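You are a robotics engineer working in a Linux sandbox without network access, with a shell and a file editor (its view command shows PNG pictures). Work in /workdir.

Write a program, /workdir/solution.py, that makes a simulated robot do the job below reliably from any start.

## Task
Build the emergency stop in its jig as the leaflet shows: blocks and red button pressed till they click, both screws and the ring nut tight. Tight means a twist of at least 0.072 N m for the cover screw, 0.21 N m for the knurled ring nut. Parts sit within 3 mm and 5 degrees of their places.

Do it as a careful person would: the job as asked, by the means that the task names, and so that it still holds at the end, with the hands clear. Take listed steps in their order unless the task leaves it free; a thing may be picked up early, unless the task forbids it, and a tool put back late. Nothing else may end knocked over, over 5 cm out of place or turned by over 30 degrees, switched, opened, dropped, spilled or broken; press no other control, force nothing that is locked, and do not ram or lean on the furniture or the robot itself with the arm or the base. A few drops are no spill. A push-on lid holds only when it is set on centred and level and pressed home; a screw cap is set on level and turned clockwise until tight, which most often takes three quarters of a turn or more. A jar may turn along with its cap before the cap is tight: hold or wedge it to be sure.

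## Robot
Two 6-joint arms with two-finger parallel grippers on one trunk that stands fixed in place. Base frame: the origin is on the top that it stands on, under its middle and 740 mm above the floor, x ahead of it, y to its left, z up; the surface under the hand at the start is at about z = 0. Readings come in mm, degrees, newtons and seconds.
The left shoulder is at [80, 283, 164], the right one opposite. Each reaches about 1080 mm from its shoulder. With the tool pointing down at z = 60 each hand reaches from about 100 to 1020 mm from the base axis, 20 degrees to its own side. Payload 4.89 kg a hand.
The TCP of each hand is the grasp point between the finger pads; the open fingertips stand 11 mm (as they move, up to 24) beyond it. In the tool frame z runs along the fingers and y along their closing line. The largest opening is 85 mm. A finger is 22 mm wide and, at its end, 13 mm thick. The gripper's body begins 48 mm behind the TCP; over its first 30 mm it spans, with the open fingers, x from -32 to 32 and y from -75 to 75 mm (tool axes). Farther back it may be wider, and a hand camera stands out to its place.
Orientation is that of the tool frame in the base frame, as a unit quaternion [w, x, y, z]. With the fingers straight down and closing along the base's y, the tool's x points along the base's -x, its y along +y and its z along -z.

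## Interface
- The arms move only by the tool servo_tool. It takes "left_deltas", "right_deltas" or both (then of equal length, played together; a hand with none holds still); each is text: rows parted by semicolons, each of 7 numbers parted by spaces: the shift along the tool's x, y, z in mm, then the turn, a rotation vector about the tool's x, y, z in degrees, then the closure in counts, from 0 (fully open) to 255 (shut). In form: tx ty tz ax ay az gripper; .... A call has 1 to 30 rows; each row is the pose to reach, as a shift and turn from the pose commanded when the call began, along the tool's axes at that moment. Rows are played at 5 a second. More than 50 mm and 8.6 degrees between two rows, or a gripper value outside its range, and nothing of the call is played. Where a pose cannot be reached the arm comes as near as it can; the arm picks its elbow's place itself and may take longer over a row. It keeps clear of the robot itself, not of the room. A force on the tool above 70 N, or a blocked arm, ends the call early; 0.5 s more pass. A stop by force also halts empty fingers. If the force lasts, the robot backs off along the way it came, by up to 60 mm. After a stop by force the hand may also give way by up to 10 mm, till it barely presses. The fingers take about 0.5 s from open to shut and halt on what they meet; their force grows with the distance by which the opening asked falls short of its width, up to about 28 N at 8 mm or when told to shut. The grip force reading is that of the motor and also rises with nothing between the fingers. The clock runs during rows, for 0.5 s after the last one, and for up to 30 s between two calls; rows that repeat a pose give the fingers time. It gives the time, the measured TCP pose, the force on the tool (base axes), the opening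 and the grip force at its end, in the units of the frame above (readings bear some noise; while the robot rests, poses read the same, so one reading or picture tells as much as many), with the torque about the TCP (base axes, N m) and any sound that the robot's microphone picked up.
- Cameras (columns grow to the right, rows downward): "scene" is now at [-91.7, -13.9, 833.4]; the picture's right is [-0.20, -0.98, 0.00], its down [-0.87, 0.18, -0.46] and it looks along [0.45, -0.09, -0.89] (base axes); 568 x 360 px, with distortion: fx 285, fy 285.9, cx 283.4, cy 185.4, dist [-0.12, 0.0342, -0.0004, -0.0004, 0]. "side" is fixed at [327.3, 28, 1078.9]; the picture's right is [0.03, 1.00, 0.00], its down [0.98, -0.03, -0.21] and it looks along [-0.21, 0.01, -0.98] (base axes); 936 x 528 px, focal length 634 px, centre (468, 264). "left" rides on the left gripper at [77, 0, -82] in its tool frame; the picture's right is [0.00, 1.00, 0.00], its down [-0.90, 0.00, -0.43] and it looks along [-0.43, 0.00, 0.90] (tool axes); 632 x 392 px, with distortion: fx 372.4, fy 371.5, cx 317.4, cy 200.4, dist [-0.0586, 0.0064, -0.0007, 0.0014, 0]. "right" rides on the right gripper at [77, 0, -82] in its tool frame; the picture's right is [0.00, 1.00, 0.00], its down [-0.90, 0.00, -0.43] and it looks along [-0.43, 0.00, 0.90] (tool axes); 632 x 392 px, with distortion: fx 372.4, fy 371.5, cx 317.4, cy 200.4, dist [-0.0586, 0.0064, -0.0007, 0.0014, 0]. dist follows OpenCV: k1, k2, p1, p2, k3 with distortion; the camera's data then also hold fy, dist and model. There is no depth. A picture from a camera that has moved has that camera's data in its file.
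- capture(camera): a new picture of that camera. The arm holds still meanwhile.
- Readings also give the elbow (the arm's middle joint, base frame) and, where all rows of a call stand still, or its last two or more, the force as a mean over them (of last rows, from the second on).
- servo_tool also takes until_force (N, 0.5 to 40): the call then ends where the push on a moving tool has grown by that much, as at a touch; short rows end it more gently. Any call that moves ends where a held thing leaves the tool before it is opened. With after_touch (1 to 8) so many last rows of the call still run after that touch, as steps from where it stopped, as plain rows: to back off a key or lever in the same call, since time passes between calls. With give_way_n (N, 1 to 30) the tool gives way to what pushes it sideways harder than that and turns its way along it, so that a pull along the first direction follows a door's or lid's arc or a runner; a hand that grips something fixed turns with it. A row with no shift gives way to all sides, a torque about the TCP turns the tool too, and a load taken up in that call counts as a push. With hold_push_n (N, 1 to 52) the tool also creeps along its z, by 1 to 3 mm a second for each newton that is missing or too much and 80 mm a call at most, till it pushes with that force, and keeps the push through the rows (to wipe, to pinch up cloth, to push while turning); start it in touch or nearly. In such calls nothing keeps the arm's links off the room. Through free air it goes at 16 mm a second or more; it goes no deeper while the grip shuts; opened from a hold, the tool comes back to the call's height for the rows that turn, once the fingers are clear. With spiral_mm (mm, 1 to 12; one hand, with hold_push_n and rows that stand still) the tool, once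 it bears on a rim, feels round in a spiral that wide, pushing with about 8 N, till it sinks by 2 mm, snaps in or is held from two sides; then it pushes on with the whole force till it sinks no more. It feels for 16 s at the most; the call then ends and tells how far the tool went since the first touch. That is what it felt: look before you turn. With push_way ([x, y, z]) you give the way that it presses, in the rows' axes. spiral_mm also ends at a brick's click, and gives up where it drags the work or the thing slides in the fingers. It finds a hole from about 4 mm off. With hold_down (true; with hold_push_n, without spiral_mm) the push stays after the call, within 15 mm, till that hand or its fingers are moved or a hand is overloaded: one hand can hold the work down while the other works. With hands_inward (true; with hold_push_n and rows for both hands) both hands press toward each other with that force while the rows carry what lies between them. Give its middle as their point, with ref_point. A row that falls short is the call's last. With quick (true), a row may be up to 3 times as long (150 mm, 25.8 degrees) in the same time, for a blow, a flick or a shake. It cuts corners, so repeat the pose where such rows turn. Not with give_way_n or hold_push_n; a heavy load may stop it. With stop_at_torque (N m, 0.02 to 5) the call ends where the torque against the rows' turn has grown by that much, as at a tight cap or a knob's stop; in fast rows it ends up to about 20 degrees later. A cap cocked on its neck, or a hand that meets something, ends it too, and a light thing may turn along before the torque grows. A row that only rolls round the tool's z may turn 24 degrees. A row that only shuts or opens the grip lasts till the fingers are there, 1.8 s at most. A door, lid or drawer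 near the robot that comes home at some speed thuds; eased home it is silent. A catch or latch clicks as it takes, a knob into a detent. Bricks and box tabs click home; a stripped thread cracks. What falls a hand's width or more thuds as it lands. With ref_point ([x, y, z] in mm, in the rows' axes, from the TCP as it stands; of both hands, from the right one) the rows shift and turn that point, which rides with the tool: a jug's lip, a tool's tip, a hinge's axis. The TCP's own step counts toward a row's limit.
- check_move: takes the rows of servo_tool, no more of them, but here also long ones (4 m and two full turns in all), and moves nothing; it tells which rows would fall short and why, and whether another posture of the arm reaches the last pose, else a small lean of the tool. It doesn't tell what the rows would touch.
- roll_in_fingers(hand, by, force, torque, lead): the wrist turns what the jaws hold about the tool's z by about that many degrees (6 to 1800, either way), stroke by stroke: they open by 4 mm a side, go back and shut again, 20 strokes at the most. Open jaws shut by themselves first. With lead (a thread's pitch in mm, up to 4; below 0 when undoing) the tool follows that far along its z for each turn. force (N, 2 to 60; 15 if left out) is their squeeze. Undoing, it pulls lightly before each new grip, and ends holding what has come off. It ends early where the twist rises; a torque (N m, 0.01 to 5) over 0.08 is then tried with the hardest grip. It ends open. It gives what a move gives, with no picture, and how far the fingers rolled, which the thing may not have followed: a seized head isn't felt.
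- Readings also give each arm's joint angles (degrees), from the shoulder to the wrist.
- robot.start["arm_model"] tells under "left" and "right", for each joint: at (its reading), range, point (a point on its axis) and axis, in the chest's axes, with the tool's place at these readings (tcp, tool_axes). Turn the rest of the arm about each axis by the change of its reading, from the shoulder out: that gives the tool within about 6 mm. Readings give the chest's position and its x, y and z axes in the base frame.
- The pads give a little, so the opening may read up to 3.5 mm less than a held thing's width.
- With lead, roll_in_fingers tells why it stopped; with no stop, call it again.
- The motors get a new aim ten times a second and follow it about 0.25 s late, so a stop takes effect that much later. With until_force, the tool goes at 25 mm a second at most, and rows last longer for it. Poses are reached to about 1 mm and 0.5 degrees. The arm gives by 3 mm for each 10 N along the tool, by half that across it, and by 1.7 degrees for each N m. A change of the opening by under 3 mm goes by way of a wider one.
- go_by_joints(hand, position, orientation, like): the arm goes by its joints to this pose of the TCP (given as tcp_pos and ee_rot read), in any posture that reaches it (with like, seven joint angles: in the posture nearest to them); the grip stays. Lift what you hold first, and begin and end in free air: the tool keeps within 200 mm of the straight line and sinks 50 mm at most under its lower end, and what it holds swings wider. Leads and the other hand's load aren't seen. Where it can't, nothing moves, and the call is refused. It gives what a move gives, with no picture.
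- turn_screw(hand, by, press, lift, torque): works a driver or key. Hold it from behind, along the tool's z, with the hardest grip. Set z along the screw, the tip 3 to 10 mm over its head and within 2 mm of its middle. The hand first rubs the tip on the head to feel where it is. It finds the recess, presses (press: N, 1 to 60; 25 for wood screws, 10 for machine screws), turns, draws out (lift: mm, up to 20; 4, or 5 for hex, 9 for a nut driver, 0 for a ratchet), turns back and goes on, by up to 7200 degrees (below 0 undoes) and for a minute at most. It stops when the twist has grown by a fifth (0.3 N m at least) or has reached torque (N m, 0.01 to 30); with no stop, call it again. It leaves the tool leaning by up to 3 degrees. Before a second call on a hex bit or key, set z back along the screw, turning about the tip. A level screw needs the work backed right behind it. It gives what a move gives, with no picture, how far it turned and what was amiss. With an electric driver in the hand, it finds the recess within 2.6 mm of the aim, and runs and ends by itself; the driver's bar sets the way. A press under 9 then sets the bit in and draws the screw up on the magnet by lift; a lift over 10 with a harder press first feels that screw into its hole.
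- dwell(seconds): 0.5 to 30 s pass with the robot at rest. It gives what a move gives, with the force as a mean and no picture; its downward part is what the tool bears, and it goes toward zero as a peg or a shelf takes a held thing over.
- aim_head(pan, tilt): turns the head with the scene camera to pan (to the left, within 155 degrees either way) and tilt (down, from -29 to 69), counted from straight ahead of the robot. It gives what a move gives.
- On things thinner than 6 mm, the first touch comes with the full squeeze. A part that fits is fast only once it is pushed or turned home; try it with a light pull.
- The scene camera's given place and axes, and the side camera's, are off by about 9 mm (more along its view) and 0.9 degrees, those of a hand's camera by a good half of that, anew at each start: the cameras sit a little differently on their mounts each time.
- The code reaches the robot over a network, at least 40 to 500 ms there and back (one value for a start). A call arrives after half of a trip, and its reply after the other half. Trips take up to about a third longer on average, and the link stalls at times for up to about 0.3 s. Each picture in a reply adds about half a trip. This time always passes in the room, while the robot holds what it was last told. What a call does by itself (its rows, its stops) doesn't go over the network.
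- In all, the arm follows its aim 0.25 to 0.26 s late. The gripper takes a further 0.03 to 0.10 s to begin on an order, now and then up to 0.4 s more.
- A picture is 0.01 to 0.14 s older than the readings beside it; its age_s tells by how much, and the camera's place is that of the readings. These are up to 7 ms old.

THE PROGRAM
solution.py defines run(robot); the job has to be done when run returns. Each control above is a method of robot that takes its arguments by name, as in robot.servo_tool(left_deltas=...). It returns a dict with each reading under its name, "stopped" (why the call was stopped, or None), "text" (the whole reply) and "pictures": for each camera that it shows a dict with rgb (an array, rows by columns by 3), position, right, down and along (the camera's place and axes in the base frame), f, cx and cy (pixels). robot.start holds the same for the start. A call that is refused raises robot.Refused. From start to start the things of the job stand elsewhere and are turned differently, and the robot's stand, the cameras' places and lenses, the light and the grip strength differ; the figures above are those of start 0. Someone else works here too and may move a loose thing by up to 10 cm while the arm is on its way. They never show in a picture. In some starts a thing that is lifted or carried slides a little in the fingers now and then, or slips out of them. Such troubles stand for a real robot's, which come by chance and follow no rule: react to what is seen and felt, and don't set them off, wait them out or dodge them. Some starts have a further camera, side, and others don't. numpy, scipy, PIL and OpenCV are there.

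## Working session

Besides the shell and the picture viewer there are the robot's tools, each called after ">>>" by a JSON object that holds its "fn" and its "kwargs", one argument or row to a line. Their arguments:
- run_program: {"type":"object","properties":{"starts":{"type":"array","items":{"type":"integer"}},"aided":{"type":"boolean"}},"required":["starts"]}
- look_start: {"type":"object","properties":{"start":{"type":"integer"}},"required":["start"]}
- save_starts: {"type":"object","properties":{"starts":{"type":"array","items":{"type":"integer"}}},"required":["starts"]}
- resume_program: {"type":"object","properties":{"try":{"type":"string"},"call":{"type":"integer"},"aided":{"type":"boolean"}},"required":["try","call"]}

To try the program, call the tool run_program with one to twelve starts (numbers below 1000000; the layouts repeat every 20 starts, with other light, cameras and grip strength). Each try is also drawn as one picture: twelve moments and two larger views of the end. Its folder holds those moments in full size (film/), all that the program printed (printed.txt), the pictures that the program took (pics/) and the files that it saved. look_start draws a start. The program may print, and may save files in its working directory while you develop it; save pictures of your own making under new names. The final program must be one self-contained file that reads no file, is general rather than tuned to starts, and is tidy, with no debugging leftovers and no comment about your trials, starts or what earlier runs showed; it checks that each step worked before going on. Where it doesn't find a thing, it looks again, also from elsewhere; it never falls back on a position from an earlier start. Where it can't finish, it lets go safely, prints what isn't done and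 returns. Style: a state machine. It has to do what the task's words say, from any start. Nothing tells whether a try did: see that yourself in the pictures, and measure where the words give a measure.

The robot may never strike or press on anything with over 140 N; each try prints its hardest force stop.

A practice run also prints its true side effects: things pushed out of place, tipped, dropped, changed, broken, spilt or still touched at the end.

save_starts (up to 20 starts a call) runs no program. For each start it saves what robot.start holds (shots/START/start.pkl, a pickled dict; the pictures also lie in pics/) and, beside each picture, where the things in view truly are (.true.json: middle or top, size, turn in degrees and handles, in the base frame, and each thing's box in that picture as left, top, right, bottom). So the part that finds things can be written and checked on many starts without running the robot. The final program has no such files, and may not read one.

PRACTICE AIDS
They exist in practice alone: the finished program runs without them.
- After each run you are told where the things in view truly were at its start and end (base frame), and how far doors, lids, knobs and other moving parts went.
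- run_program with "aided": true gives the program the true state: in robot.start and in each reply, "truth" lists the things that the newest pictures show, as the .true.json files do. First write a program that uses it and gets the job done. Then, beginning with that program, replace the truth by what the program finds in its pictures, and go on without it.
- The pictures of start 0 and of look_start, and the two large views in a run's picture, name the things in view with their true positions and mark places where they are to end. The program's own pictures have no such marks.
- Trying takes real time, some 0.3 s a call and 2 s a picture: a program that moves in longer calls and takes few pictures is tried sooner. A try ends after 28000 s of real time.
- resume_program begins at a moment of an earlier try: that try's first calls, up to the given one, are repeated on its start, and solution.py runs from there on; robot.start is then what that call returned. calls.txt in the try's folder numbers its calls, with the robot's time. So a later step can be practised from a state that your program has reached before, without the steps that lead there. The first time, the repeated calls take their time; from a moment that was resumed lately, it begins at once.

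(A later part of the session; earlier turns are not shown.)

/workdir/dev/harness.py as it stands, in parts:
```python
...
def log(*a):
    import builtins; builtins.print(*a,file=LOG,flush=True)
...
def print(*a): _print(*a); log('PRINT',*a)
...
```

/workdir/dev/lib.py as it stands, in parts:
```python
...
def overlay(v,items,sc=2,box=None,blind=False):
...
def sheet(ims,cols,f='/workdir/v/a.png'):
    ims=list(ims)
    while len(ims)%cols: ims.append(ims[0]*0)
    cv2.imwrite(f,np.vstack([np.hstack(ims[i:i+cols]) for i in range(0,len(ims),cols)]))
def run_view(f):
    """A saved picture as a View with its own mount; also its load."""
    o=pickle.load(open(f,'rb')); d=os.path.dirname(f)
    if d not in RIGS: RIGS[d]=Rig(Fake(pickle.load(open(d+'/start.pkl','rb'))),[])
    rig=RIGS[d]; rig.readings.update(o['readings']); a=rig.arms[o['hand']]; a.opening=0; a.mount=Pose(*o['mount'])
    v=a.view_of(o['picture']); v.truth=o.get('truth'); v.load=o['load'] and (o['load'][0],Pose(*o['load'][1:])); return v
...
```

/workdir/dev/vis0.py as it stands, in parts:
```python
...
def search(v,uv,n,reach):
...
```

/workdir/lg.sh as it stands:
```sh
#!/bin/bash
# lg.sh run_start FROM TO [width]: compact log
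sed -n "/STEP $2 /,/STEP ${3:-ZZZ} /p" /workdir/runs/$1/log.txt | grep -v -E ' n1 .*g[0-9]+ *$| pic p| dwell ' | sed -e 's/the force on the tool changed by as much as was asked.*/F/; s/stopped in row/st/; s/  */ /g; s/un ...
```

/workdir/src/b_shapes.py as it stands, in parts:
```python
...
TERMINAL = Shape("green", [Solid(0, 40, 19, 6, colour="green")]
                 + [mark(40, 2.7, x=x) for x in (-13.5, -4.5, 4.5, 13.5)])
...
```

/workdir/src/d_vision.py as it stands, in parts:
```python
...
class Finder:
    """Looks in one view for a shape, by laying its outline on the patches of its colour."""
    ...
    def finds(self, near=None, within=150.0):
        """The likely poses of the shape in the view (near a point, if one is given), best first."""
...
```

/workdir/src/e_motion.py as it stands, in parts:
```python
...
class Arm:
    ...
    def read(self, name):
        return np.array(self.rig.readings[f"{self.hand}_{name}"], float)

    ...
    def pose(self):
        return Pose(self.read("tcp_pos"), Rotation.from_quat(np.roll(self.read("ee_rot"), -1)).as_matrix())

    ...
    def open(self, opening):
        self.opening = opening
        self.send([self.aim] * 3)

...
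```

```bash
cd /workdir && cat src/g_scout.py src/f_grips.py
```

```text
# ----------------------------------------------------------------- looking

OVERVIEWS = ((230, 190, 180), (230, 190, 0), (200, 300, 90), (330, 120, -90), (150, 120, 135), (380, 260, -135))
CALIBRATION_VIEWS = ((210, 0), (250, 60), (200, -30), (260, -70), (190, 25), (230, -10), (280, 40), (220, 50))


class Scout:
    """Finds the things on the bench with the hands' cameras."""

    def __init__(self, rig):
        self.rig = rig
        self.mistakes = []      # finds that did not hold, as things

    def free_arms(self):
        return [arm for arm in self.rig.arms.values() if not arm.load]

    @staticmethod
    def look_from(arm, pose):
        """The view from this pose, as a list that is empty if the arm cannot get there."""
        arm.opening = 85.0
        return [arm.look()] if succeeds(arm.travel, pose) else []

    def overviews(self):
        """Views of the bench from high up, each from another place."""
        for (x, y, yaw), arm in itertools.product(OVERVIEWS, self.free_arms()):
            side = SIDE[arm.hand]
            yield from self.look_from(arm, pointing_down([x, side * y, 480], side * yaw))

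    def closeups(self, point, distances=(210, 300), sides=2):
        """Views of a point from several distances and sides."""
        for distance in distances:
            options = [(arm, pose) for arm in sorted(self.free_arms(), key=lambda a: norm(a.aim.p - point))
                       for pose in arm.lookouts(point, distance)]
            used = []
            for arm, pose in options:
                if len(used) < sides and all(pose.angle_to(q) > 80 for q in used):
                    used.append(pose)
                    yield from self.look_from(arm, pose)

    def finder(self, view, thing):
        return Finder(view, thing.shape, [t for t in self.rig.standing() if t is not thing])

    def credible(self, thing, finds):
        """Those of the finds that may be the thing, best first."""
        wrong = [t for t in self.mistakes if t.shape is thing.shape]
        finds = [f for f in finds if f.credible(thing.shape) and not any(
            norm(f.pose.apply(t.shape.middle) - t.middle) < 8 and abs(f.pose.R[2] @ t.pose.R[2]) > 0.9 for t in wrong)]
        return sorted(finds, key=lambda f: -f.score)

    def finds(self, views, thing, near=None):
        return self.credible(thing, [find for view in views for find in self.finder(view, thing).finds(near)])

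    def disbelieve(self, thing):
        self.mistakes.append(replace(thing))
        thing.pose = None

    def spot(self, views, thing, near=None):
        """Gives the thing the pose of its best find, if there is one."""
        finds = self.finds(views, thing, near)
        if finds:
            thing.pose, thing.ground, thing.doubt = finds[0].pose, finds[0].ground, 2.0
        return bool(finds)

    def locate(self, thing):
        """Looks for a thing: where it was last, then over the whole bench, then place by place."""
        places = [vec(x, y, 0) for x in (130, 290, 0) for y in (0, -190, 190, -380, 380)]
        for view in itertools.chain(() if thing.trail is None else self.closeups(thing.trail), self.overviews(),
                                    *[self.closeups(place, (280,), 1) for place in places]):
            while self.spot([view], thing):
                if self.examine(thing):
                    return
        self.mistakes = []
        raise Failed(f"the {thing.name} is nowhere to be seen")

    def examine(self, thing):
        """Looks closely from several sides how the thing rests; tells whether it is there."""
        middle, shape = thing.middle, thing.shape
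        finders = [self.finder(view, thing) for view in self.closeups(middle, (230,), 3)]
        finds = [find for finder in finders for find in finder.finds(middle, 60) + [finder.again(thing)]]
        finds = [replace(f, pose=f.pose.turned(yaw * UP, f.pose.apply(shape.middle)), likely=min(f.likely, 0))
                 for f in finds if f.overlap > 0.6 and norm(f.pose.apply(shape.middle) - middle) < 30
                 for yaw in range(0, 360, 90 if shape.period and f.pose.tilt > 5 else 360)]
        finds = self.credible(thing, [seen_by_all(finders, find) for find in finds])
        if finders and not finds:
            self.disbelieve(thing)
            return False
        if finds:
            thing.pose, thing.ground = finds[0].pose, finds[0].ground
        thing.doubt = 1.0
        return True

    def confirm(self, view, thing):
        """Measures a thing in a close view; one that is not there loses its pose."""
        before, middle, finder = thing.pose, thing.middle, self.finder(view, thing)
        finds = self.credible(thing, finder.finds(middle) + [finder.again(thing)])
        if not finds:
            return thing.lose(middle)
        find = max(finds, key=lambda f: f.score + 0.3 * (norm(f.pose.apply(thing.shape.middle) - middle) < 20))
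        thing.pose, thing.ground, thing.doubt = likest(find.pose, before, thing.shape), find.ground, 1.0

    def neighbour_moved(self, view, target):
        """Follows the loose things round the target; tells whether one of them has been moved."""
        moved = False
        for thing in self.rig.standing():
            if thing is not target and thing.loose and norm(thing.middle - target.middle) < 200:
                finds = self.finds([view], thing, thing.middle)
                shifts = [norm(f.pose.apply(thing.shape.middle) - thing.middle) for f in finds]
                if finds and min(shifts) > 15 and finds[0].overlap > 0.8 and finds[0].agreement > 0.7:
                    thing.pose, thing.ground, moved = finds[0].pose, finds[0].ground, True
        return moved

    def calibrate(self, arm, jig):
        """Finds the camera's place on the hand from views of the jig.  Gives the jig's pose and,
        for each way round that the case may lie, its pose and agreement."""
        views, rough = [], []
        for distance, aside in CALIBRATION_VIEWS:
            poses = arm.lookouts(jig.middle, distance, aside)
            poses.sort(key=lambda q: -min([80] + [q.angle_to(view.tool) for view in views]))
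            for view in itertools.islice((v for q in poses[:3] for v in self.look_from(arm, q)), 1):
                for find in Finder(view, JIG, []).finds(jig.pose.p, 60)[:1]:
                    views.append(view)
                    rough.append(likest(find.pose, jig.pose, JIG))
            if len(views) >= 5:
                fits = [calibrate(arm, views, rough, jig.pose, jig.pose.turned(yaw * UP)) for yaw in (0, 180)]
                mount, pose, _, agreements = max(fits, key=lambda fit: fit[3][1].mean())
                if agreements[0].mean() > 0.6 and agreements[1].mean() > 0.7:
                    arm.mount = mount
                    return pose, [(fit[2], fit[3][1].mean()) for fit in fits]
        raise Failed(f"the {arm.hand} camera's views of the jig do not agree")


def likest(pose, other, shape):
    """Among the poses in which the shape looks the same, the one that is turned most like the other."""
    if shape.period == 0 and pose.tilt < 5 and other.tilt < 5:
        return Pose(pose.p, other.R)
    twins = [pose] + [pose @ upright(yaw=180)] * (shape.period == 180)
    return min(twins, key=other.angle_to)


# ------------------------------------------------------------------- grips

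HOVER = 75.0        # the hand looks at a thing from this far behind its grip
STAND_OFF = 85.0    # from this far back a hand closes in on a thing in the other one
SPARE = 18.0        # so much wider than a thing the fingers open, where there is room
LEANS = (0, 8, -8, 16, -16, 28, -28, 45, -45, 55, -55)


@dataclass
class Pinch:
    """Where the pads close on a shape."""
    point: tuple
    width: float
    depth: float            # how far beyond the TCP that point then lies
    axis: int = None        # the shape's axis along which they close; None if it is round
    cost: float = 0.0


PINCHES = {
    CONTACT: [Pinch((0, y, 33), 32, 16, 0, 0.8 * abs(y)) for y in (0, 4, -4)]
    + [Pinch((x, 0, 33), 14, 17, 1, 45 + 0.8 * abs(x)) for x in (0, 8, -8)],
    TERMINAL: [Pinch((0, y, 33), 38, 15.5, 0, 0.8 * abs(y)) for y in (0, 4, -4)]
    + [Pinch((x, 0, 33), 12, 17, 1, 45 + 0.8 * abs(x)) for x in (0, 10, -10)],
    COVER: [Pinch((x, 0, 22), 58, 10, 1, 0.8 * abs(x)) for x in (0, 12, -12, 25, -25)],
    SCREW: [Pinch((0, 0, 42), 9, 13)],
    RING: [Pinch((0, 0, 2), 54, 17.5)],
    NUT: [Pinch((0, 0, 6.5), 32, 19)],
    BUTTON: [Pinch((0, 0, 28), 40, 15.5)],
    DRIVER: [Pinch((0, 0, 140), 33, 11), Pinch((0, 0, 112), 25, 12, cost=60)],
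}
PINCHES_LYING = {       # these leave the usual place free for the other hand
    CONTACT: [Pinch((0, 0, 9), 32, 16, 0, 10), Pinch((0, 0, 9), 14, 17, 1, 10)],
    TERMINAL: [Pinch((0, 0, 9), 38, 15.5, 0, 10), Pinch((0, 0, 9), 12, 17, 1, 10)],
    COVER: [Pinch((40 * sx, 0, 17), 58, 10, 1, 10) for sx in BOTH]
    + [Pinch((44 * sx, 12 * sy, 17), 34, 12, 2, 10) for sx in BOTH for sy in BOTH],
    SCREW: [Pinch((0, 0, 14), 4.8, 21, cost=10)],
}


@dataclass(eq=False)
class Grip:
    """One way to take a thing, and the tool's pose where the thing is to go."""
    tool: Pose
    width: float
    opening: float
    cost: float
    arm: Arm = None
    end: Pose = None

    @property
    def hover(self):
        return self.tool.shifted(-HOVER * self.tool.R[:, 2])


def lean_of(tool):
    return 180 - tool.tilt


def closing_lines(thing, pinch):
    """The bearings of the level lines along which the jaws can close on the thing."""
    if pinch.axis is None and abs(thing.pose.R[2, 2]) > 0.98:
        return thing.pose.yaw + np.arange(0, 360, 15)
    line = np.cross(UP, thing.pose.R[:, 2]) if pinch.axis is None else thing.pose.R[:, pinch.axis]
    return [bearing(line), bearing(-line)] if abs(line[2]) < 0.2 else []


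def grips_on(thing):
    grips = []
    for pinch in PINCHES[thing.shape] + PINCHES_LYING.get(thing.shape, []) * thing.lying:
        for line, lean in itertools.product(closing_lines(thing, pinch), LEANS):
            tool = pointing_down(thing.pose.apply(pinch.point), line - 90, lean)
            tool = tool.shifted(-pinch.depth * tool.R[:, 2])
            lowest = tool.apply([(x, 0, fingertip(pinch.width)) for x in (-11, 11)])[:, 2].min()
            lift = max(0.0, thing.ground + 1.5 - lowest)
            cost = pinch.cost + 1.5 * abs(lean) + 3 * lift
            grips += [Grip(tool.raised(lift), pinch.width, pinch.width + spare, cost + extra)
                      for spare, extra in ((SPARE, 0), (SPARE / 2, 20))]
    return grips


def strain(arm, poses, tool, without=()):
    """A cost for each pose: infinite where the arm cannot stand, small where it has ample room."""
    own, bench = arm.own_room(poses, tool).min(1), arm.bench_room(poses, tool, without)
    bar = MAST_BAR.gap(*arm.body(poses, tool)[3])
    cost = np.maximum(25 - own, 0) + 2 * np.maximum(6 - bench, 0) + 0.5 * np.clip(-bar, 0, 30)
    return np.where((own > 0) & (bench > 0), cost, np.inf)


def crowding(arm, poses, tool):
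    """A cost for the room that the other arm can leave to this one at these poses."""
    gaps = [g for _, g in arm.partner.parking(arm.body(poses, tool))]
    return max(0.0, PARKED_GAP - max(gaps)) if gaps else np.inf


def reachable_grips(arms, thing, grips):
    """The grips that one of the arms can take, cheapest first."""
    found = []
    for arm, opening in itertools.product(arms, {g.opening for g in grips}):
        some, tool = [g for g in grips if g.opening == opening], tool_spheres(opening)
        costs = np.max([strain(arm, [g.tool.shifted(-back * g.tool.R[:, 2]) for g in some], tool, [thing])
                        for back in (0, 25, HOVER)], axis=0)
        fits = thing.gap(arm.body([g.tool for g in some], tool)[3]) > 0
        found += [replace(g, arm=arm, cost=g.cost + cost + 0.02 * norm(g.tool.p - arm.aim.p))
                  for g, cost, ok in zip(some, costs, fits) if ok and cost < np.inf]
    return sorted(found, key=lambda g: g.cost)


def sweep_strain(arm, poses, tool, without=()):
    """A cost for the room that the hand has to roll both ways from each pose."""
    return np.sum([np.minimum(strain(arm, [q.turned(angle * UP) for q in poses], tool, without), 40)
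                   for angle in (-90, -45, 45, 90)], axis=0)


def ending_at(seats, sweeping=False):
    """A function that gives the best tool pose that brings a load to one of the seats (pose, cost), and its cost."""
    def ending(arm, load):
        ends = [(seat @ load.pose.inv(), cost) for seat, cost in seats]
        ends = [(end, cost) for end, cost in ends if lean_of(end) < 60]
        if not ends:
            return None, np.inf
        poses, tool = [end for end, _ in ends], tool_spheres(load.width + 8)
        costs = np.max([strain(arm, [q.raised(h) for q in poses], tool, [load.thing]) for h in (0, 60)], axis=0)
        costs += [cost + 1.5 * lean_of(end) for end, cost in ends]
        if sweeping:
            costs += 0.3 * sweep_strain(arm, poses, tool, [load.thing])
        return poses[np.argmin(costs)], costs.min()
    return ending


def choose_grip(arms, thing, ending, shunned=()):
    """The cheapest way to take the thing and bring it to its end, or None."""
    best, first = None, np.inf
    for grip in reachable_grips(arms, thing, grips_on(thing)):
        if best and (grip.cost > best.cost - 10 or grip.cost > first + 45):
            break
        if any(g.arm is grip.arm and g.tool.angle_to(grip.tool) < 12 for g in shunned):
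            continue
        end, cost = ending(grip.arm, Load(thing, grip.tool.inv() @ thing.pose, grip.width))
        cost += grip.cost
        if cost < (best.cost if best else np.inf):
            cost += crowding(grip.arm, [grip.tool, grip.hover], tool_spheres(grip.opening))
            cost += crowding(grip.arm, [end, end.raised(60)], tool_spheres(grip.opening))
            if cost < (best.cost if best else np.inf):
                first, best = min(first, grip.cost), replace(grip, end=end, cost=cost)
    return best


def upright_holds(arm, thing, ending):
    """The ways (load, cost) in which the arm could hold the thing from above and bring it to its end."""
    model, holds = replace(thing, pose=upright(z=100), ground=0.0), []
    for grip in grips_on(model):
        if grip.cost < 1 and abs(wrap(grip.tool.yaw, 90)) < 1:
            load = Load(thing, grip.tool.inv() @ model.pose, grip.width)
            load.end, cost = ending(arm, load)
            holds += [(load, cost)] if cost < np.inf else []
    return holds


def hands_gap(one, other):
    """The least gap between two hands that hold a thing like this, while either of them is open."""
    apart, gaps = one.pose @ other.pose.inv(), []
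    for a, b in ((SPARE, 0), (0, SPARE)):
        centres, radii = gripper_spheres(other.width + b)
        gaps.append(gap(gripper_spheres(one.width + a), (apart.apply(centres), radii)))
    return min(gaps)


def meeting(giver, load, hold):
    """A hand's best pose for passing its load on (hold: as the other hand is to have it), and its cost."""
    taker, apart = giver.partner, hold.pose @ load.pose.inv()
    if hands_gap(load, hold) < 0 or abs(apart.R[2, 2]) > 0.9:
        return None, np.inf
    across, up = unit(UP - apart.R[:, 2]), -unit(UP + apart.R[:, 2])
    taking = [Pose(vec(x, y, z), turn((yaw - 90 * SIDE[taker.hand]) * UP) @ [across, np.cross(up, across), up])
              for x in (220, 300, 380) for y in (-90, 0, 90) for z in (170, 260, 340) for yaw in (0, 30, -30)]
    giving, tools = [q @ apart for q in taking], [tool_spheres(held.width + SPARE) for held in (hold, load)]
    costs = np.array([0.03 * norm(q.p - giver.aim.p) + 2 * max(lean_of(q) - 50, 0) for q in giving])
    for arm, poses, tool in zip((taker, giver), (taking, giving), tools):
        costs += np.max([strain(arm, [q.shifted(-back * q.R[:, 2]) for q in poses], tool, [load.thing])
                         for back in (0, STAND_OFF)], axis=0)
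    room = np.minimum(arms_gap(taker.body(taking, tools[0]), giver.body(giving, tools[1]), -np.inf),
                      giver.bench_room(giving, tool_spheres(load.width, load), [load.thing]) - 2 * FREE_GAP)
    costs += np.where(room > 5, 3 * np.maximum(12 - room, 0), np.inf)
    return giving[np.argmin(costs)], costs.min()


def best_meeting(giver, load, holds):
    """Among the other hand's holds (load, cost): the giver's pose, the cost and the hold that suit best."""
    best = None, np.inf, None
    for hold, extra in holds[giver.partner]:
        pose, cost = meeting(giver, load, hold)
        cost += extra + 4 * max(5 - hands_gap(load, hold), 0)
        if cost < best[1]:
            best = pose, cost, hold
    return best


def turning_poses(arm, point, tool, without=()):
    """Upright poses at the point from which the hand can roll, with their costs, best first."""
    poses = [pointing_down(point, yaw) for yaw in range(0, 360, 15)]
    costs = np.max([strain(arm, [q.raised(h) for q in poses], tool, without) for h in (0, 50)], axis=0)
    costs += sweep_strain(arm, poses, tool, without) + [0.03 * arm.aim.angle_to(q) for q in poses]
    costs += 0.1 * norm(point - arm.aim.p) + crowding(arm, [poses[np.argmin(costs)]], tool)
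    return [(poses[i], costs[i]) for i in np.argsort(costs) if costs[i] < np.inf]


def resting_places(rig, thing, tilt):
    """Seats (pose, cost) with this tilt at the roomiest places on the bench, among the arms and the other things."""
    others = [t for t in rig.standing() if t is not thing]
    bases = np.array([arm.base * (1 - UP) for arm in rig.arms.values()])
    outline = np.vstack([bases] + [t.pose.apply(t.shape.corners) for t in others if t.shape is not LEAFLET])
    hull = cv2.convexHull(outline[:, :2].astype(np.float32))
    spots = np.array([(x, y, 20.0) for x in range(-100, 500, 20) for y in range(-400, 401, 20)
                      if cv2.pointPolygonTest(hull, (x, y), True) > 15])
    dots = spots[:, None], np.zeros(1)
    room = np.min([t.gap(dots) for t in others] + [gap(dots, MAST) - 30, gap(dots, (bases, np.full(2, 170)))], axis=0)
    rests = [resting(thing.shape, turn(tilt) @ turn(spin * UP)) for spin in range(0, 360, 180 if thing.shape.period else 90)]
    return [(upright(*spots[i, :2], 0, yaw) @ rest, max(80 - room[i], 0))
            for i in np.argsort(-room)[:16:4] for yaw in range(0, 360, 45) for rest in rests]
```

```bash
cd /workdir && sed -n '1,232p' src/b_shapes.py; grep -E 'spot terminal|examine terminal|finds terminal|pic p' runs/039_start11/log.txt | grep -B2 -E 'terminal' | head -20; cat dev/show.py
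```

```text
# ------------------------------------------------------------------ shapes

def beads(a, b, radius, count):
    """Spheres along a link; a and b may hold one point for each pose."""
    share = np.linspace(0, 1, count)[:, None]
    a, b = np.asarray(a, float)[..., None, :], np.asarray(b, float)[..., None, :]
    return a + (b - a) * share, np.full(count, float(radius))


def join(chains):
    return (np.concatenate([c[0] for c in chains], axis=-2),
            np.concatenate([c[1] for c in chains]))


def gap(a, b):
    """Least distance between two sets of spheres, for each pose."""
    squares = ((a[0] ** 2).sum(-1)[..., :, None] + (b[0] ** 2).sum(-1)[..., None, :]
               - 2 * a[0] @ np.swapaxes(b[0], -1, -2))
    return (np.sqrt(np.maximum(squares, 0)) - a[1][:, None] - b[1]).min(axis=(-1, -2))


@dataclass
class Solid:
    """A box (half sizes hx, hy) or, without hy, a cylinder (radius hx) or a cone
    (radius top at its upper end).  With z0 = z1 it is only an outline on a face."""
    z0: float
    z1: float
    hx: float
    hy: float = None
    x: float = 0.0
    y: float = 0.0
    top: float = None
    colour: str = None
    drawn: bool = True
    smooth: bool = False    # it runs into its neighbours without an edge

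    @property
    def flat(self):
        return self.z1 == self.z0

    @cached_property
    def middle(self):
        return vec(self.x, self.y, (self.z0 + self.z1) / 2)

    @property
    def radii(self):
        return self.hx, self.hx if self.top is None else self.top

    @cached_property
    def half(self):
        wide = max(self.radii)
        return vec(wide, wide if self.hy is None else self.hy, (self.z1 - self.z0) / 2)

    @cached_property
    def corners(self):
        if self.hy is not None:
            return self.middle + self.half * np.array(list(itertools.product((-1, 1), repeat=3)))
        ring = np.array([toward(a) for a in range(0, 360, 20)])
        return np.vstack([vec(self.x, self.y, z) + r * ring for z, r in zip((self.z0, self.z1), self.radii)])

    def edges(self, eye):
        """Points on the edges and outlines as seen from eye, and the edges' directions."""
        lines, points, along = [], [np.zeros((0, 3))], [np.zeros((0, 3))]
        levels = [self.z1] if self.flat else [self.z0, self.z1]
        if self.hy is not None:
            signs = np.array([(1, 1), (-1, 1), (-1, -1), (1, -1)])
            ring = [[vec(self.x + sx * self.hx, self.y + sy * self.hy, z) for sx, sy in signs] for z in levels]
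            lines += [(level[i - 1], level[i]) for level in ring for i in range(4)]
            lines += [] if self.flat else list(zip(*ring))
        else:
            for z, r in () if self.smooth else zip(levels, self.radii):
                out = np.array([toward(a) for a in np.arange(0, 360, 360 / int(np.clip(2 * r, 12, 32)))])
                points.append(vec(self.x, self.y, z) + r * out)
                along.append(np.cross(UP, out))
            if not self.flat:
                (r0, r1), sight = self.radii, eye - self.middle
                ratio = (r0 + (r1 - r0) * (eye[2] - self.z0) / (self.z1 - self.z0)) / max(norm(sight[:2]), 1e-6)
                for side in (1, -1) if abs(ratio) < 0.95 else ():
                    out = toward(bearing(sight) + side * math.degrees(math.acos(ratio)))
                    lines.append((vec(self.x, self.y, self.z0) + r0 * out, vec(self.x, self.y, self.z1) + r1 * out))
        for a, b in lines:
            length = norm(b - a)
            count, trim = int(np.clip(length / 3, 2, 14)), np.clip(2.0 / length, 0.06, 0.3)
            points.append(a + (b - a) * np.linspace(trim, 1 - trim, count)[:, None])
            along.append(np.tile((b - a) / length, (count, 1)))
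        return np.vstack(points), np.vstack(along)

    def hides(self, points, eye):
        """Whether the solid stands between each point and the eye."""
        start, way, half = points - self.middle, eye - points, self.half - 0.5
        way = np.where(np.abs(way) < 1e-6, 1e-6, way)
        enter, leave = (-np.sign(way) * half - start) / way, (np.sign(way) * half - start) / way
        if self.hy is None:
            a, b = (way[:, :2] ** 2).sum(1), (way[:, :2] * start[:, :2]).sum(1)
            root = np.sqrt(np.maximum(b * b - a * ((start[:, :2] ** 2).sum(1) - (min(self.radii) - 0.5) ** 2), 0))
            enter[:, :2], leave[:, :2] = ((-b - root) / a)[:, None], ((-b + root) / a)[:, None]
        return np.maximum(enter.max(1), 0) < leave.min(1)

    def gap(self, centres, radii):
        """Least distance to spheres given in the solid's own frame, for each pose."""
        q = np.abs(centres - self.middle)
        if self.hy is None:
            d = np.stack([norm(q[..., :2]) - self.half[0], q[..., 2] - self.half[2]], axis=-1)
        else:
            d = q - self.half
        return (norm(np.maximum(d, 0)) + np.minimum(d.max(-1), 0) - radii).min(-1)

    def spheres(self):
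        radius = max(self.half.min(), 7.0)
        spans = [np.linspace(-1, 1, math.ceil(h / radius * 1.3)) * (h - radius) if h > radius else [0.0]
                 for h in self.half]
        centres = self.middle + np.array(list(itertools.product(*spans)))
        return centres, np.full(len(centres), radius * 1.15)


@dataclass(eq=False)
class Shape:
    """Solids in a frame whose z is up when the thing stands as it is built in."""
    colour: str
    solids: list
    period: float = 180.0     # it looks the same after this turn about z; 0 if round

    @property
    def bodies(self):
        return [s for s in self.solids if not s.flat]

    @cached_property
    def corners(self):
        return np.vstack([s.corners for s in self.bodies])

    @cached_property
    def middle(self):
        return (self.corners.min(0) + self.corners.max(0)) / 2

    @cached_property
    def spheres(self):
        return join([s.spheres() for s in self.bodies])

    def edges(self, eye):
        """The edge points that the shape itself does not hide, and their directions."""
        points, along = map(np.vstack, zip(*[s.edges(eye) for s in self.solids if s.drawn]))
        seen = ~np.any([s.hides(points, eye) for s in self.bodies], axis=0)
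        return points[seen], along[seen]

    def carrying(self, other, seat):
        """This shape with another one standing on it, turned by a multiple of 90 degrees."""
        across, added = abs(seat.R[0, 0]) < 0.5, []
        for s in other.solids:
            x, y, z = seat.apply([s.x, s.y, 0])
            s = replace(s, x=x, y=y, z0=s.z0 + z, z1=s.z1 + z)
            added.append(replace(s, hx=s.hy, hy=s.hx) if across and s.hy is not None else s)
        return Shape(self.colour, self.solids + added, self.period)


def mark(z, hx, hy=None, x=0.0, y=0.0, colour=None):
    return Solid(z, z, hx, hy, x, y, colour=colour)


def lathed(*profile, colour=None):
    """Cones that join the (height, radius) points of a smooth outline."""
    return [Solid(z0, z1, r0, top=r1, colour=colour, smooth=True) for (z0, r0), (z1, r1) in zip(profile, profile[1:])]


BOTH = (1, -1)
JIG = Shape("wood", [Solid(0, 18, 80, 50, colour="wood", drawn=False), mark(18, 80, 50),
                     Solid(18, 30, 57.5, 29.5, colour="grey", drawn=False)]
            + [mark(18, 3.8, x=69 * sx, y=38 * sy) for sx in BOTH for sy in BOTH])
CASE = Shape("grey", [mark(30, 56, 29, colour="grey"), mark(16, 6.4, 19.4, x=31)]
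             + [part for s in BOTH for part in (
                 Solid(18, 30, 8, 29, x=48 * s, drawn=False), Solid(18, 30, 40, 3.5, y=25.5 * s, drawn=False),
                 Solid(30, 34, 40, 1.2, y=23.2 * s, drawn=False), mark(30, 2.7, x=49 * s),
                 mark(16, 7.4, 16.4, x=9 * s))], 360)
TRAY = Shape("wood", [Solid(0, 30, 75, 65, colour="wood")])
CONTACT = Shape("red", [Solid(0, 40, 16, 7, colour="red"), Solid(40, 42, 3, 3)]
                + [mark(40, 2.7, x=10 * s) for s in BOTH])
TERMINAL = Shape("green", [Solid(0, 40, 19, 6, colour="green")]
                 + [mark(40, 2.7, x=x) for x in (-13.5, -4.5, 4.5, 13.5)])
COVER = Shape("grey", [Solid(0, 34, 56, 29, colour="grey"), Solid(34, 50, 10.6, colour="grey"), mark(50, 6.35)]
              + [mark(34, 2.8, x=49 * s) for s in BOTH])
SCREW = Shape("steel", [Solid(0, 1.2, 1.2, drawn=False), Solid(1.2, 40, 2.4, colour="steel"),
                        Solid(40, 44, 4.4, colour="steel")], 0)
RING = Shape("yellow", [Solid(0, 4, 27, colour="yellow"), mark(4, 11.5, colour="hole")], 0)
NUT = Shape("black", [Solid(0, 11, 16, colour="black"), mark(11, 11.4)], 0)
BUTTON = Shape("red", [Solid(0, 13, 6), Solid(13, 24, 10, colour="red"), Solid(24, 32, 20, colour="red"),
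                       Solid(32, 36, 20, top=13, colour="red", drawn=False)], 0)
DRIVER = Shape("blue", [Solid(0, 4, 0.8, top=2.8), Solid(99, 104, 10, top=12.8, colour="blue")]
               + lathed((4, 2.9), (99, 2.9)) + lathed((104, 12.8), (124, 12.4), colour="blue")
               + lathed((124, 12.5), (142, 15.5), (190, 16.3)) + lathed((190, 16.3), (203, 12), colour="blue")
               + [mark(14, 2.9), mark(124, 12.6), mark(190, 16.3)], 0)
LEAFLET = Shape("white", [Solid(0, 297, 2, 210, colour="white")], 360)


@dataclass(eq=False)
class Thing:
    """Something on the bench; pose is None while its place is not known."""
    name: str
    shape: Shape
    pose: Pose = None
    ground: float = 0.0     # the height of what it stands on
    doubt: float = 0.0      # how far off its pose may be
    trail: np.ndarray = None    # where to look for it first
    home: Pose = None       # where it was first picked up
    fitted: bool = False

    @property
    def loose(self):
        return not self.fitted and self.shape not in (JIG, CASE, TRAY, LEAFLET)

    @property
    def lying(self):
        return self.pose.tilt > 20

    @property
    def top(self):
        return self.pose.apply(self.shape.corners)[:, 2].max()

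    @property
    def middle(self):
        return self.pose.apply(self.shape.middle)

    def lose(self, trail):
        self.pose, self.trail, self.fitted = None, trail * (1 - UP), False

    def hides(self, points, eye):
        back = self.pose.inv()
        return np.any([s.hides(back.apply(points), back.apply(eye)) for s in self.shape.bodies], axis=0)

    def gap(self, spheres):
        centres = self.pose.inv().apply(spheres[0])
        return np.min([s.gap(centres, spheres[1]) for s in self.shape.bodies], axis=0)
  #36 pic p013 right
  #39 pic p014 right
  finds terminal block [(0.96, 0.94), (0.96, 0.94), (0.94, 0.85)]
 spot terminal block (array([  58.8, -110.8,   20. ]), 108, 180)
--
  #249 pic p033 right
  #252 pic p034 right
 examine terminal block [ 320.4 -280.2   19.7] y-136.3 t90 TRUE [ 321. -280.   19.] y44.0 t90 err [-0.6 -0.2  0.7]
exec(open('/workdir/dev/lib.py').read())
# show.py SHAPE run/pNNN ... : finds of a shape in pictures (known things from the last job pickle before are ignored)
shape=eval(sys.argv[1]); ims=[]
for a in sys.argv[2:]:
    v=run_view(f'/workdir/runs/{a}.pkl'); F=Finder(v,shape,[]); fs=F.finds()
    print(a,[(f.pose.apply(shape.middle).round(),round(f.pose.tilt),round(f.overlap,2),round(f.agreement,2)) for f in fs[:3]])
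    im=overlay(v,[(shape,f.pose) for f in fs[:1]],1,None,True); cv2.drawContours(im,F.patches,-1,(0,128,255),1); ims.append(im)
sheet(ims,2 if len(ims)<5 else 3)
```

```bash
cd /workdir && ./lg.sh 039_start11 TERMINAL ZZZ 170 | grep -v -E "uf': (12|24)| n2 " | sed -n '36,140p' | grep -v "^ TAP terminal block False" | head -70; grep -c TAP runs/039_start11/log.txt
```

```text
 #157 t408 r n8 [220.5 -71.6 111.6] y90 l0.6 F[-0.7 0.2 0.1] w37.8 g31 
 held terminal block d[-0.1 0. -0.3] rot[-0.2 -0.5 0.1] a0.47 at[-2.1 -0.2 50. ] tilt 0.5 TRUE [220. -71. 83.] y90.0 t178 err [ 0.6 0.8 -1.4]
 case [0.44, -0.19, 0.0] -0.11
 #160 t414 r n11 [219.2 -70. 70.1] y90 l1.2 F[-0.6 -0.6 -0.6] w37.8 g31 {'uf': 3.0} 
 #165 t423 r n3 [219.8 -69.5 69. ] y90 l0.5 F[1.1 3.5 0.1] w37.8 g31 
 #188 t464 r n8 [220.6 -71.8 111.5] y90 l0.8 F[ 0.2 -0.5 -1.1] w37.8 g31 
 held terminal block d[-0. -0. -0.1] rot[-0.1 0.1 0.3] a0.50 at[-2. -0.2 49.9] tilt 0.1 TRUE [220. -72. 83.] y90.0 t178 err [ 0.8 1.5 -1.4]
 case [0.43, -0.32, 0.0] 0.07
 #191 t469 r n11 [220. -71.7 69.1] y90 l0.8 F[0.1 0. 0.1] w37.8 g31 {'uf': 3.0} 
 #208 t503 r n3 [221. -71.1 67.8] y90 l0.9 F[-1.2 5.8 0.5] w37.8 g30 
 #212 t512 r n3 [219.9 -71. 68.9] y90 l1.0 F[-0.6 3.9 0. ] w37.8 g30 
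 #216 t521 r n3 [220.4 -71.3 69.1] y90 l1.4 F[-0.1 0.1 0.2] w37.8 g30 
 #223 t535 r n10 [222.3 -71.1 112. ] y90 l0.8 F[ 0.1 -0.6 0.4] w37.8 g30 
PRINT Trouble with the terminal block: the terminal block does not go into its place
 #224 t541 r n23 [ 310.2 -261.4 101.7] y-74 l0.7 F[ 0.3 1. -1.3] w37.8 g31 
 #225 t543 r n4 [ 318.9 -278.1 94.4] y-90 l0.8 F[ 0. -0.9 0.1] w37.8 g30 
 held terminal block d[-0.2 -0. 3.2] rot[ 0.1 -2.5 0.1] a0.50 at[-3.2 -0.3 53. ] tilt 2.7 TRUE [ 319. -279. 63.] y-90.0 t179 err [-0.2 -0.7 -1.7]
 #227 t547 r n9 [ 320. -281.8 61.8] y-90 l3.4 F[0.5 0. 0.3] w37.8 g30 {'uf': 3.0} 
 #228 t550 r n9 [ 319.6 -279.6 51.9] y-90 l3.4 F[ 0.1 1. -0.1] w37.8 g31 {'uf': 3.0} st 9 (right hand): F
 #229 t552 r n3 [ 319.6 -279.6 51.9] y-90 l3.4 F[-0.1 0.3 0.5] w46.8 g0 
 #230 t553 r n3 [ 320.6 -283.5 101.9] y-90 l3.4 F[-1.1 -0.3 0.3] w46.8 g0 
STEP TERMINAL call 230 t553 real 868
 grip terminal block right y-90 l0 w38 o56.0 c5 end [220.2 -69. 59.5] y90 l0
 #231 t557 r n3 [ 321.2 -280. 122.7] y-90 l0.3 F[ 0.5 -0.3 -0.3] w55.8 g0 
 confirm terminal block [ 319.4 -278.5 20. ] y-177.9 t180 TRUE [ 320. -278. 20.] y-90.0 t180 err [-0.6 -0.5 0. ]
 grip terminal block None
 grip terminal block None
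 grip terminal block None
 grip terminal block right y2 l45 w12 o30.0 c147 end [ 336.3 -296.3 31. ] y135 l45
 #233 t578 r n20 [ 383.1 -275.4 95.7] y2 l45.1 F[ 0.7 -0.6 1. ] w30.0 g0 
 confirm terminal block [ 320. -278. 20.] y-179.8 t180 TRUE [ 320. -278. 20.] y-90.0 t180 err [-0. -0. 0.]
 #235 t586 r n19 [ 331.7 -278.4 44.1] y0 l44.7 F[-0.2 0.3 -0.1] w30.0 g0 {'uf': 4} 
 #237 t589 r n3 [ 331.9 -278.3 42.7] y0 l44.7 F[0. 0.6 0.5] w12.1 g31 
 #238 t591 r n5 [ 332.1 -278.5 87.2] y0 l44.6 F[-0.2 0.8 0.3] w12.1 g31 
 #239 t597 r n24 [ 336.1 -296.3 75.3] y135 l45.0 F[ 0.4 -0.5 -0.7] w12.1 g31 
 held terminal block d[-0.1 -0.1 0.2] rot[-0.1 -0.3 -0.1] a0.76 at[ 6.5 -0.1 10.6] tilt 89.7 TRUE [ 320. -280. 63.] y45.0 t90 err [-0.1 -0.1 0.4]
 #241 t600 r n10 [ 335.8 -295.9 39.3] y134 l44.7 F[-0.6 0.4 -1. ] w12.1 g30 {'uf': 3.0} 
 #242 t603 r n9 [ 336.3 -296.1 31.8] y134 l44.7 F[ 0.1 -1.2 0.1] w12.1 g31 {'uf': 3.0} st 7 (right hand): F
 #243 t604 r n3 [ 336.3 -296.1 31.8] y135 l44.7 F[ 0.7 -0.1 -0.4] w20.5 g0 
 #245 t609 r n10 [ 333.9 -286.1 157.6] y120 l0.3 F[-0.3 0.3 0. ] w85.4 g0 
 #247 t615 r n20 [ 329.9 -274.9 156.8] y-39 l0.3 F[-0.9 0.3 0.3] w85.4 g0 
 #248 t619 r n16 [ 326.8 -265.4 156.6] y-150 l0.3 F[ 0.3 -0.5 -0.2] w85.4 g0 
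 #250 t625 r n21 [ 314.7 -291.5 155.6] y14 l0.2 F[1. 0.2 0.4] w85.4 g0 
 #251 t627 r n4 [ 314.1 -293.9 156.6] y30 l0.2 F[-0.4 -0.3 -0.1] w85.4 g0 
 examine terminal block [ 320.4 -280.2 19.7] y-136.3 t90 TRUE [ 321. -280. 19.] y44.0 t90 err [-0.6 -0.2 0.7]
 grip terminal block right y134 l0 w12 o30.0 c22 end [ 300. -130. 154.1] y90 l45
 #253 t642 r n15 [ 329. -288.3 111.3] y134 l0.0 F[-0.5 -0.1 1. ] w30.5 g0 
 confirm terminal block [ 320.7 -280.4 19.7] y-136.2 t90 TRUE [ 321. -280. 19.] y44.0 t90 err [-0.3 -0.4 0.7]
 #255 t649 r n19 [ 329.4 -287.9 37.8] y134 l0.1 F[-0.3 0.1 -0.1] w30.5 g0 {'uf': 4} 
 #257 t652 r n3 [ 328.1 -287.6 36.1] y134 l0.0 F[ 0.4 -0.1 -0.8] w12.3 g31 
 #258 t654 r n5 [ 327.7 -288.8 81.5] y134 l0.1 F[ 0. 0.1 -0.1] w12.3 g32 
 #259 t659 r n14 [ 299.3 -129.9 154.2] y90 l44.8 F[ 0.6 -0.1 -0.4] w12.3 g30 
 held terminal block d[-0.6 0.4 -0.4] rot[ 1.3 -2.3 -0.4] a0.84 at[ 8.9 0.2 17.3] tilt 42.9 TRUE [ 299. -111. 150.] y0.0 t45 err [-0.1 0.7 0.3]
 #261 t664 l n15 [296.2 -32.2 232.8] y-1 l42.9 F[ 0.2 0.1 -0.5] w55.9 g0 
 #262 t669 l n22 [298.1 -91.2 171.9] y-1 l42.9 F[ 0.6 -0.2 1. ] w55.9 g0 {'uf': 4} 
 #265 t673 l n3 [298.3 -90.3 171.7] y0 l43.0 F[1.6 3.3 3.6] w38.4 g31 
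 #266 t674 r n3 [ 299.3 -130. 154.4] y90 l45.0 F[ 0. -0.4 -1.4] w31.0 g0 
 #267 t676 r n4 [ 300.3 -188.9 215.1] y90 l45.1 F[0.3 0.2 0.4] w31.0 g0 
 #268 t678 l n3 [298. -91.5 170.6] y-1 l43.0 F[-0.7 -0.2 -0.2] w38.4 g30 
 #269 t681 r n13 [ 282.5 -231.9 428.7] y128 l0.2 F[ 0.8 -0.3 -0.1] w31.0 g0 
 #270 t686 l n19 [221.2 -70.1 109.6] y90 l0.5 F[0. 0.2 0. ] w38.4 g31 
 held terminal block d[-1. -0.5 3.2] rot[ 1.1 0.2 -0.1] a0.70 at[-1.4 -0.9 51.6] tilt 1.5 TRUE [222. -70. 79.] y91.0 t2 err [-0.1 1.2 -1.1]
 case [0.0, 0.0, 0.0] 0.0
 #273 t691 l n11 [221.5 -70.4 95.6] y90 l1.0 F[ 1.5 -0.3 0.1] w37.7 g31 {'uf': 3.0} st 6 (left hand): F
 #286 t714 l n4 [220.2 -69.9 99.1] y90 l1.3 F[-0.1 0.2 0.9] w37.7 g30 
 #289 t721 l n4 [219. -71.2 99.4] y90 l1.3 F[ 0.1 -0.6 -0.7] w37.7 g30 
 #292 t729 l n4 [221.1 -69.7 98.1] y90 l0.7 F[-0.3 -0.9 -1.2] w37.7 g31 
 #295 t737 l n4 [219.8 -69.8 98.1] y90 l1.4 F[-0.5 0.3 0.3] w37.7 g30 
 #298 t745 l n7 [220.5 -72. 113. ] y90 l1.0 F[-0.7 -0.1 -0.3] w37.7 g30 
 held terminal block d[-0.1 0.2 -0.2] rot[-0.8 0.5 -0.2] a0.73 at[-1.3 -0.4 51.4] tilt 1.0 TRUE [220. -72. 82.] y90.0 t1 err [ 0.2 1.6 -0.4]
65
```

```bash
cd /workdir && export OMP_NUM_THREADS=1 OPENBLAS_NUM_THREADS=1; grep -B1 'confirm terminal' runs/039_start*/log.txt | grep pic | awk '{print $1,$4}' | tr '\n' ' '; cat > dev/t_term.py <<'E'
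exec(open('/workdir/dev/lib.py').read())
import re
ims=[]
for d in sorted(glob.glob('/workdir/runs/03[89]_start*')):
    L=open(d+'/log.txt').read().split('\n')
    for i,l in enumerate(L):
        if l.startswith(' confirm terminal'):
            p=re.search(r'p\d\d\d',L[i-1])
            if not p: continue
            v=run_view(f'{d}/{p.group()}.pkl'); F=Finder(v,TERMINAL,[]); fs=F.finds()
            print(d[-11:],p.group(),l[-40:-20],[(round(f.pose.tilt),round(f.overlap,2),round(f.agreement,2),round(f.score,2)) for f in fs[:3]])
            st=[f for f in fs if f.pose.tilt<5]
            if st: ims.append(overlay(v,[(TERMINAL,st[0].pose)],2,270))
sheet(ims[:18],6)
E
python3 dev/t_term.py
```

```text
runs/039_start10/log.txt- p022 runs/039_start11/log.txt- p022 runs/039_start11/log.txt- p029 runs/039_start11/log.txt- p030 runs/039_start11/log.txt- p035 runs/039_start12/log.txt- p022 runs/039_start13/log.txt- p022 runs/039_start14/log.txt- p022 runs/039_start14/log.txt- p023 runs/039_start15/log.txt- p022 runs/039_start16/log.txt- p027 runs/039_start17/log.txt- p030 runs/039_start5/log.txt- p022 runs/039_start7/log.txt- p022 runs/039_start8/log.txt- p022 runs/039_start8/log.txt- p023 runs/039_start9/log.txt- p023 /038_start0 p022 266.  20.] y94.0 t0  [(0, 0.97, 0.77, 1.28), (0, 0.97, 0.77, 1.28), (180, 0.97, 0.73, 1.21)]
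/038_start1 p022 253.  20.] y35.0 t0  [(0, 0.96, 0.73, 1.26), (0, 0.96, 0.73, 1.26), (90, 0.96, 0.75, 1.2)]
/038_start2 p022 3.  20.] y-158.0 t0  [(0, 0.91, 0.84, 1.25), (0, 0.91, 0.84, 1.25), (180, 0.91, 0.83, 1.19)]
/038_start3 p028 2.  20.] y-158.0 t0  [(0, 0.91, 0.85, 1.25), (0, 0.91, 0.85, 1.25), (90, 0.91, 0.87, 1.2)]
/038_start3 p030 -39.  20.] y90.0 t0  [(0, 0.98, 0.78, 1.3), (0, 0.98, 0.78, 1.3), (180, 0.98, 0.77, 1.24)]
/038_start4 p022 96.  20.] y166.0 t0  [(0, 0.97, 0.78, 1.28), (0, 0.97, 0.78, 1.28), (180, 0.97, 0.76, 1.22)]
/038_start6 p022 .  -1.  20.] y-77.0  [(0, 0.98, 0.63, 1.23), (0, 0.98, 0.63, 1.23), (90, 0.96, 0.71, 1.19)]
/038_start6 p024  5.  20.] y-82.0 t0  [(0, 0.97, 0.89, 1.33), (0, 0.97, 0.89, 1.33), (180, 0.97, 0.89, 1.28)]
039_start10 p022 95.  20.] y-63.0 t0  [(0, 0.97, 0.87, 1.32), (0, 0.97, 0.87, 1.32), (180, 0.97, 0.87, 1.27)]
039_start11 p022 .   20.] y-163.0 t0  [(180, 0.85, 0.71, 1.09), (180, 0.85, 0.71, 1.09), (0, 0.85, 0.5, 1.05)]
039_start11 p029    20.] y-90.0 t180  [(180, 0.98, 0.79, 1.25), (180, 0.98, 0.79, 1.25), (90, 0.96, 0.71, 1.19)]
039_start11 p030 78.   20.] y-90.0 t1 [(180, 0.96, 0.85, 1.25), (180, 0.96, 0.85, 1.25), (90, 0.94, 0.81, 1.21)]
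039_start11 p035 0.   19.] y44.0 t90  [(180, 0.87, 0.87, 1.17), (180, 0.87, 0.87, 1.17), (90, 0.86, 0.84, 1.15)]
039_start12 p022 1.  20.] y-178.0 t0  [(0, 0.97, 0.79, 1.29), (0, 0.97, 0.79, 1.29), (180, 0.97, 0.71, 1.21)]
039_start13 p022 185.  20.] y37.0 t0  [(0, 0.87, 0.82, 1.2), (0, 0.87, 0.82, 1.2), (180, 0.86, 0.83, 1.15)]
039_start14 p022 59.  20.] y-56.0 t0  [(0, 0.89, 0.58, 1.13), (0, 0.89, 0.58, 1.13), (180, 0.89, 0.47, 1.03)]
039_start14 p023 59.  20.] y-56.0 t0  [(0, 0.98, 0.8, 1.3), (0, 0.98, 0.8, 1.3), (180, 0.98, 0.77, 1.24)]
039_start15 p022 47.  20.] y173.0 t0  [(0, 0.97, 0.81, 1.3), (0, 0.97, 0.81, 1.3), (180, 0.97, 0.81, 1.24)]
039_start16 p027 8.  97.  20.] y54.0  [(0, 0.87, 0.78, 1.18), (0, 0.87, 0.78, 1.18), (180, 0.87, 0.73, 1.11)]
039_start17 p030 8.   20.] y117.0 t0  [(0, 0.97, 0.74, 1.26), (0, 0.97, 0.74, 1.26), (180, 0.97, 0.76, 1.22)]
/039_start5 p022 287.  20.] y73.0 t0  [(0, 0.97, 0.83, 1.3), (0, 0.97, 0.83, 1.3), (180, 0.97, 0.81, 1.24)]
/039_start7 p022 84.  20.] y-68.0 t0  [(0, 0.97, 0.63, 1.22), (0, 0.97, 0.63, 1.22), (90, 0.96, 0.77, 1.21)]
/039_start8 p022 6.   20.] y136.0 t0  [(0, 0.97, 0.6, 1.21), (0, 0.97, 0.6, 1.21), (180, 0.97, 0.54, 1.13)]
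/039_start8 p023 6.   20.] y136.0 t0  [(0, 0.98, 0.68, 1.25), (0, 0.98, 0.68, 1.25), (90, 0.95, 0.72, 1.19)]
/039_start9 p023 257.  20.] y60.0 t0  [(0, 0.86, 0.79, 1.18), (0, 0.86, 0.79, 1.18), (180, 0.86, 0.74, 1.1)]
```

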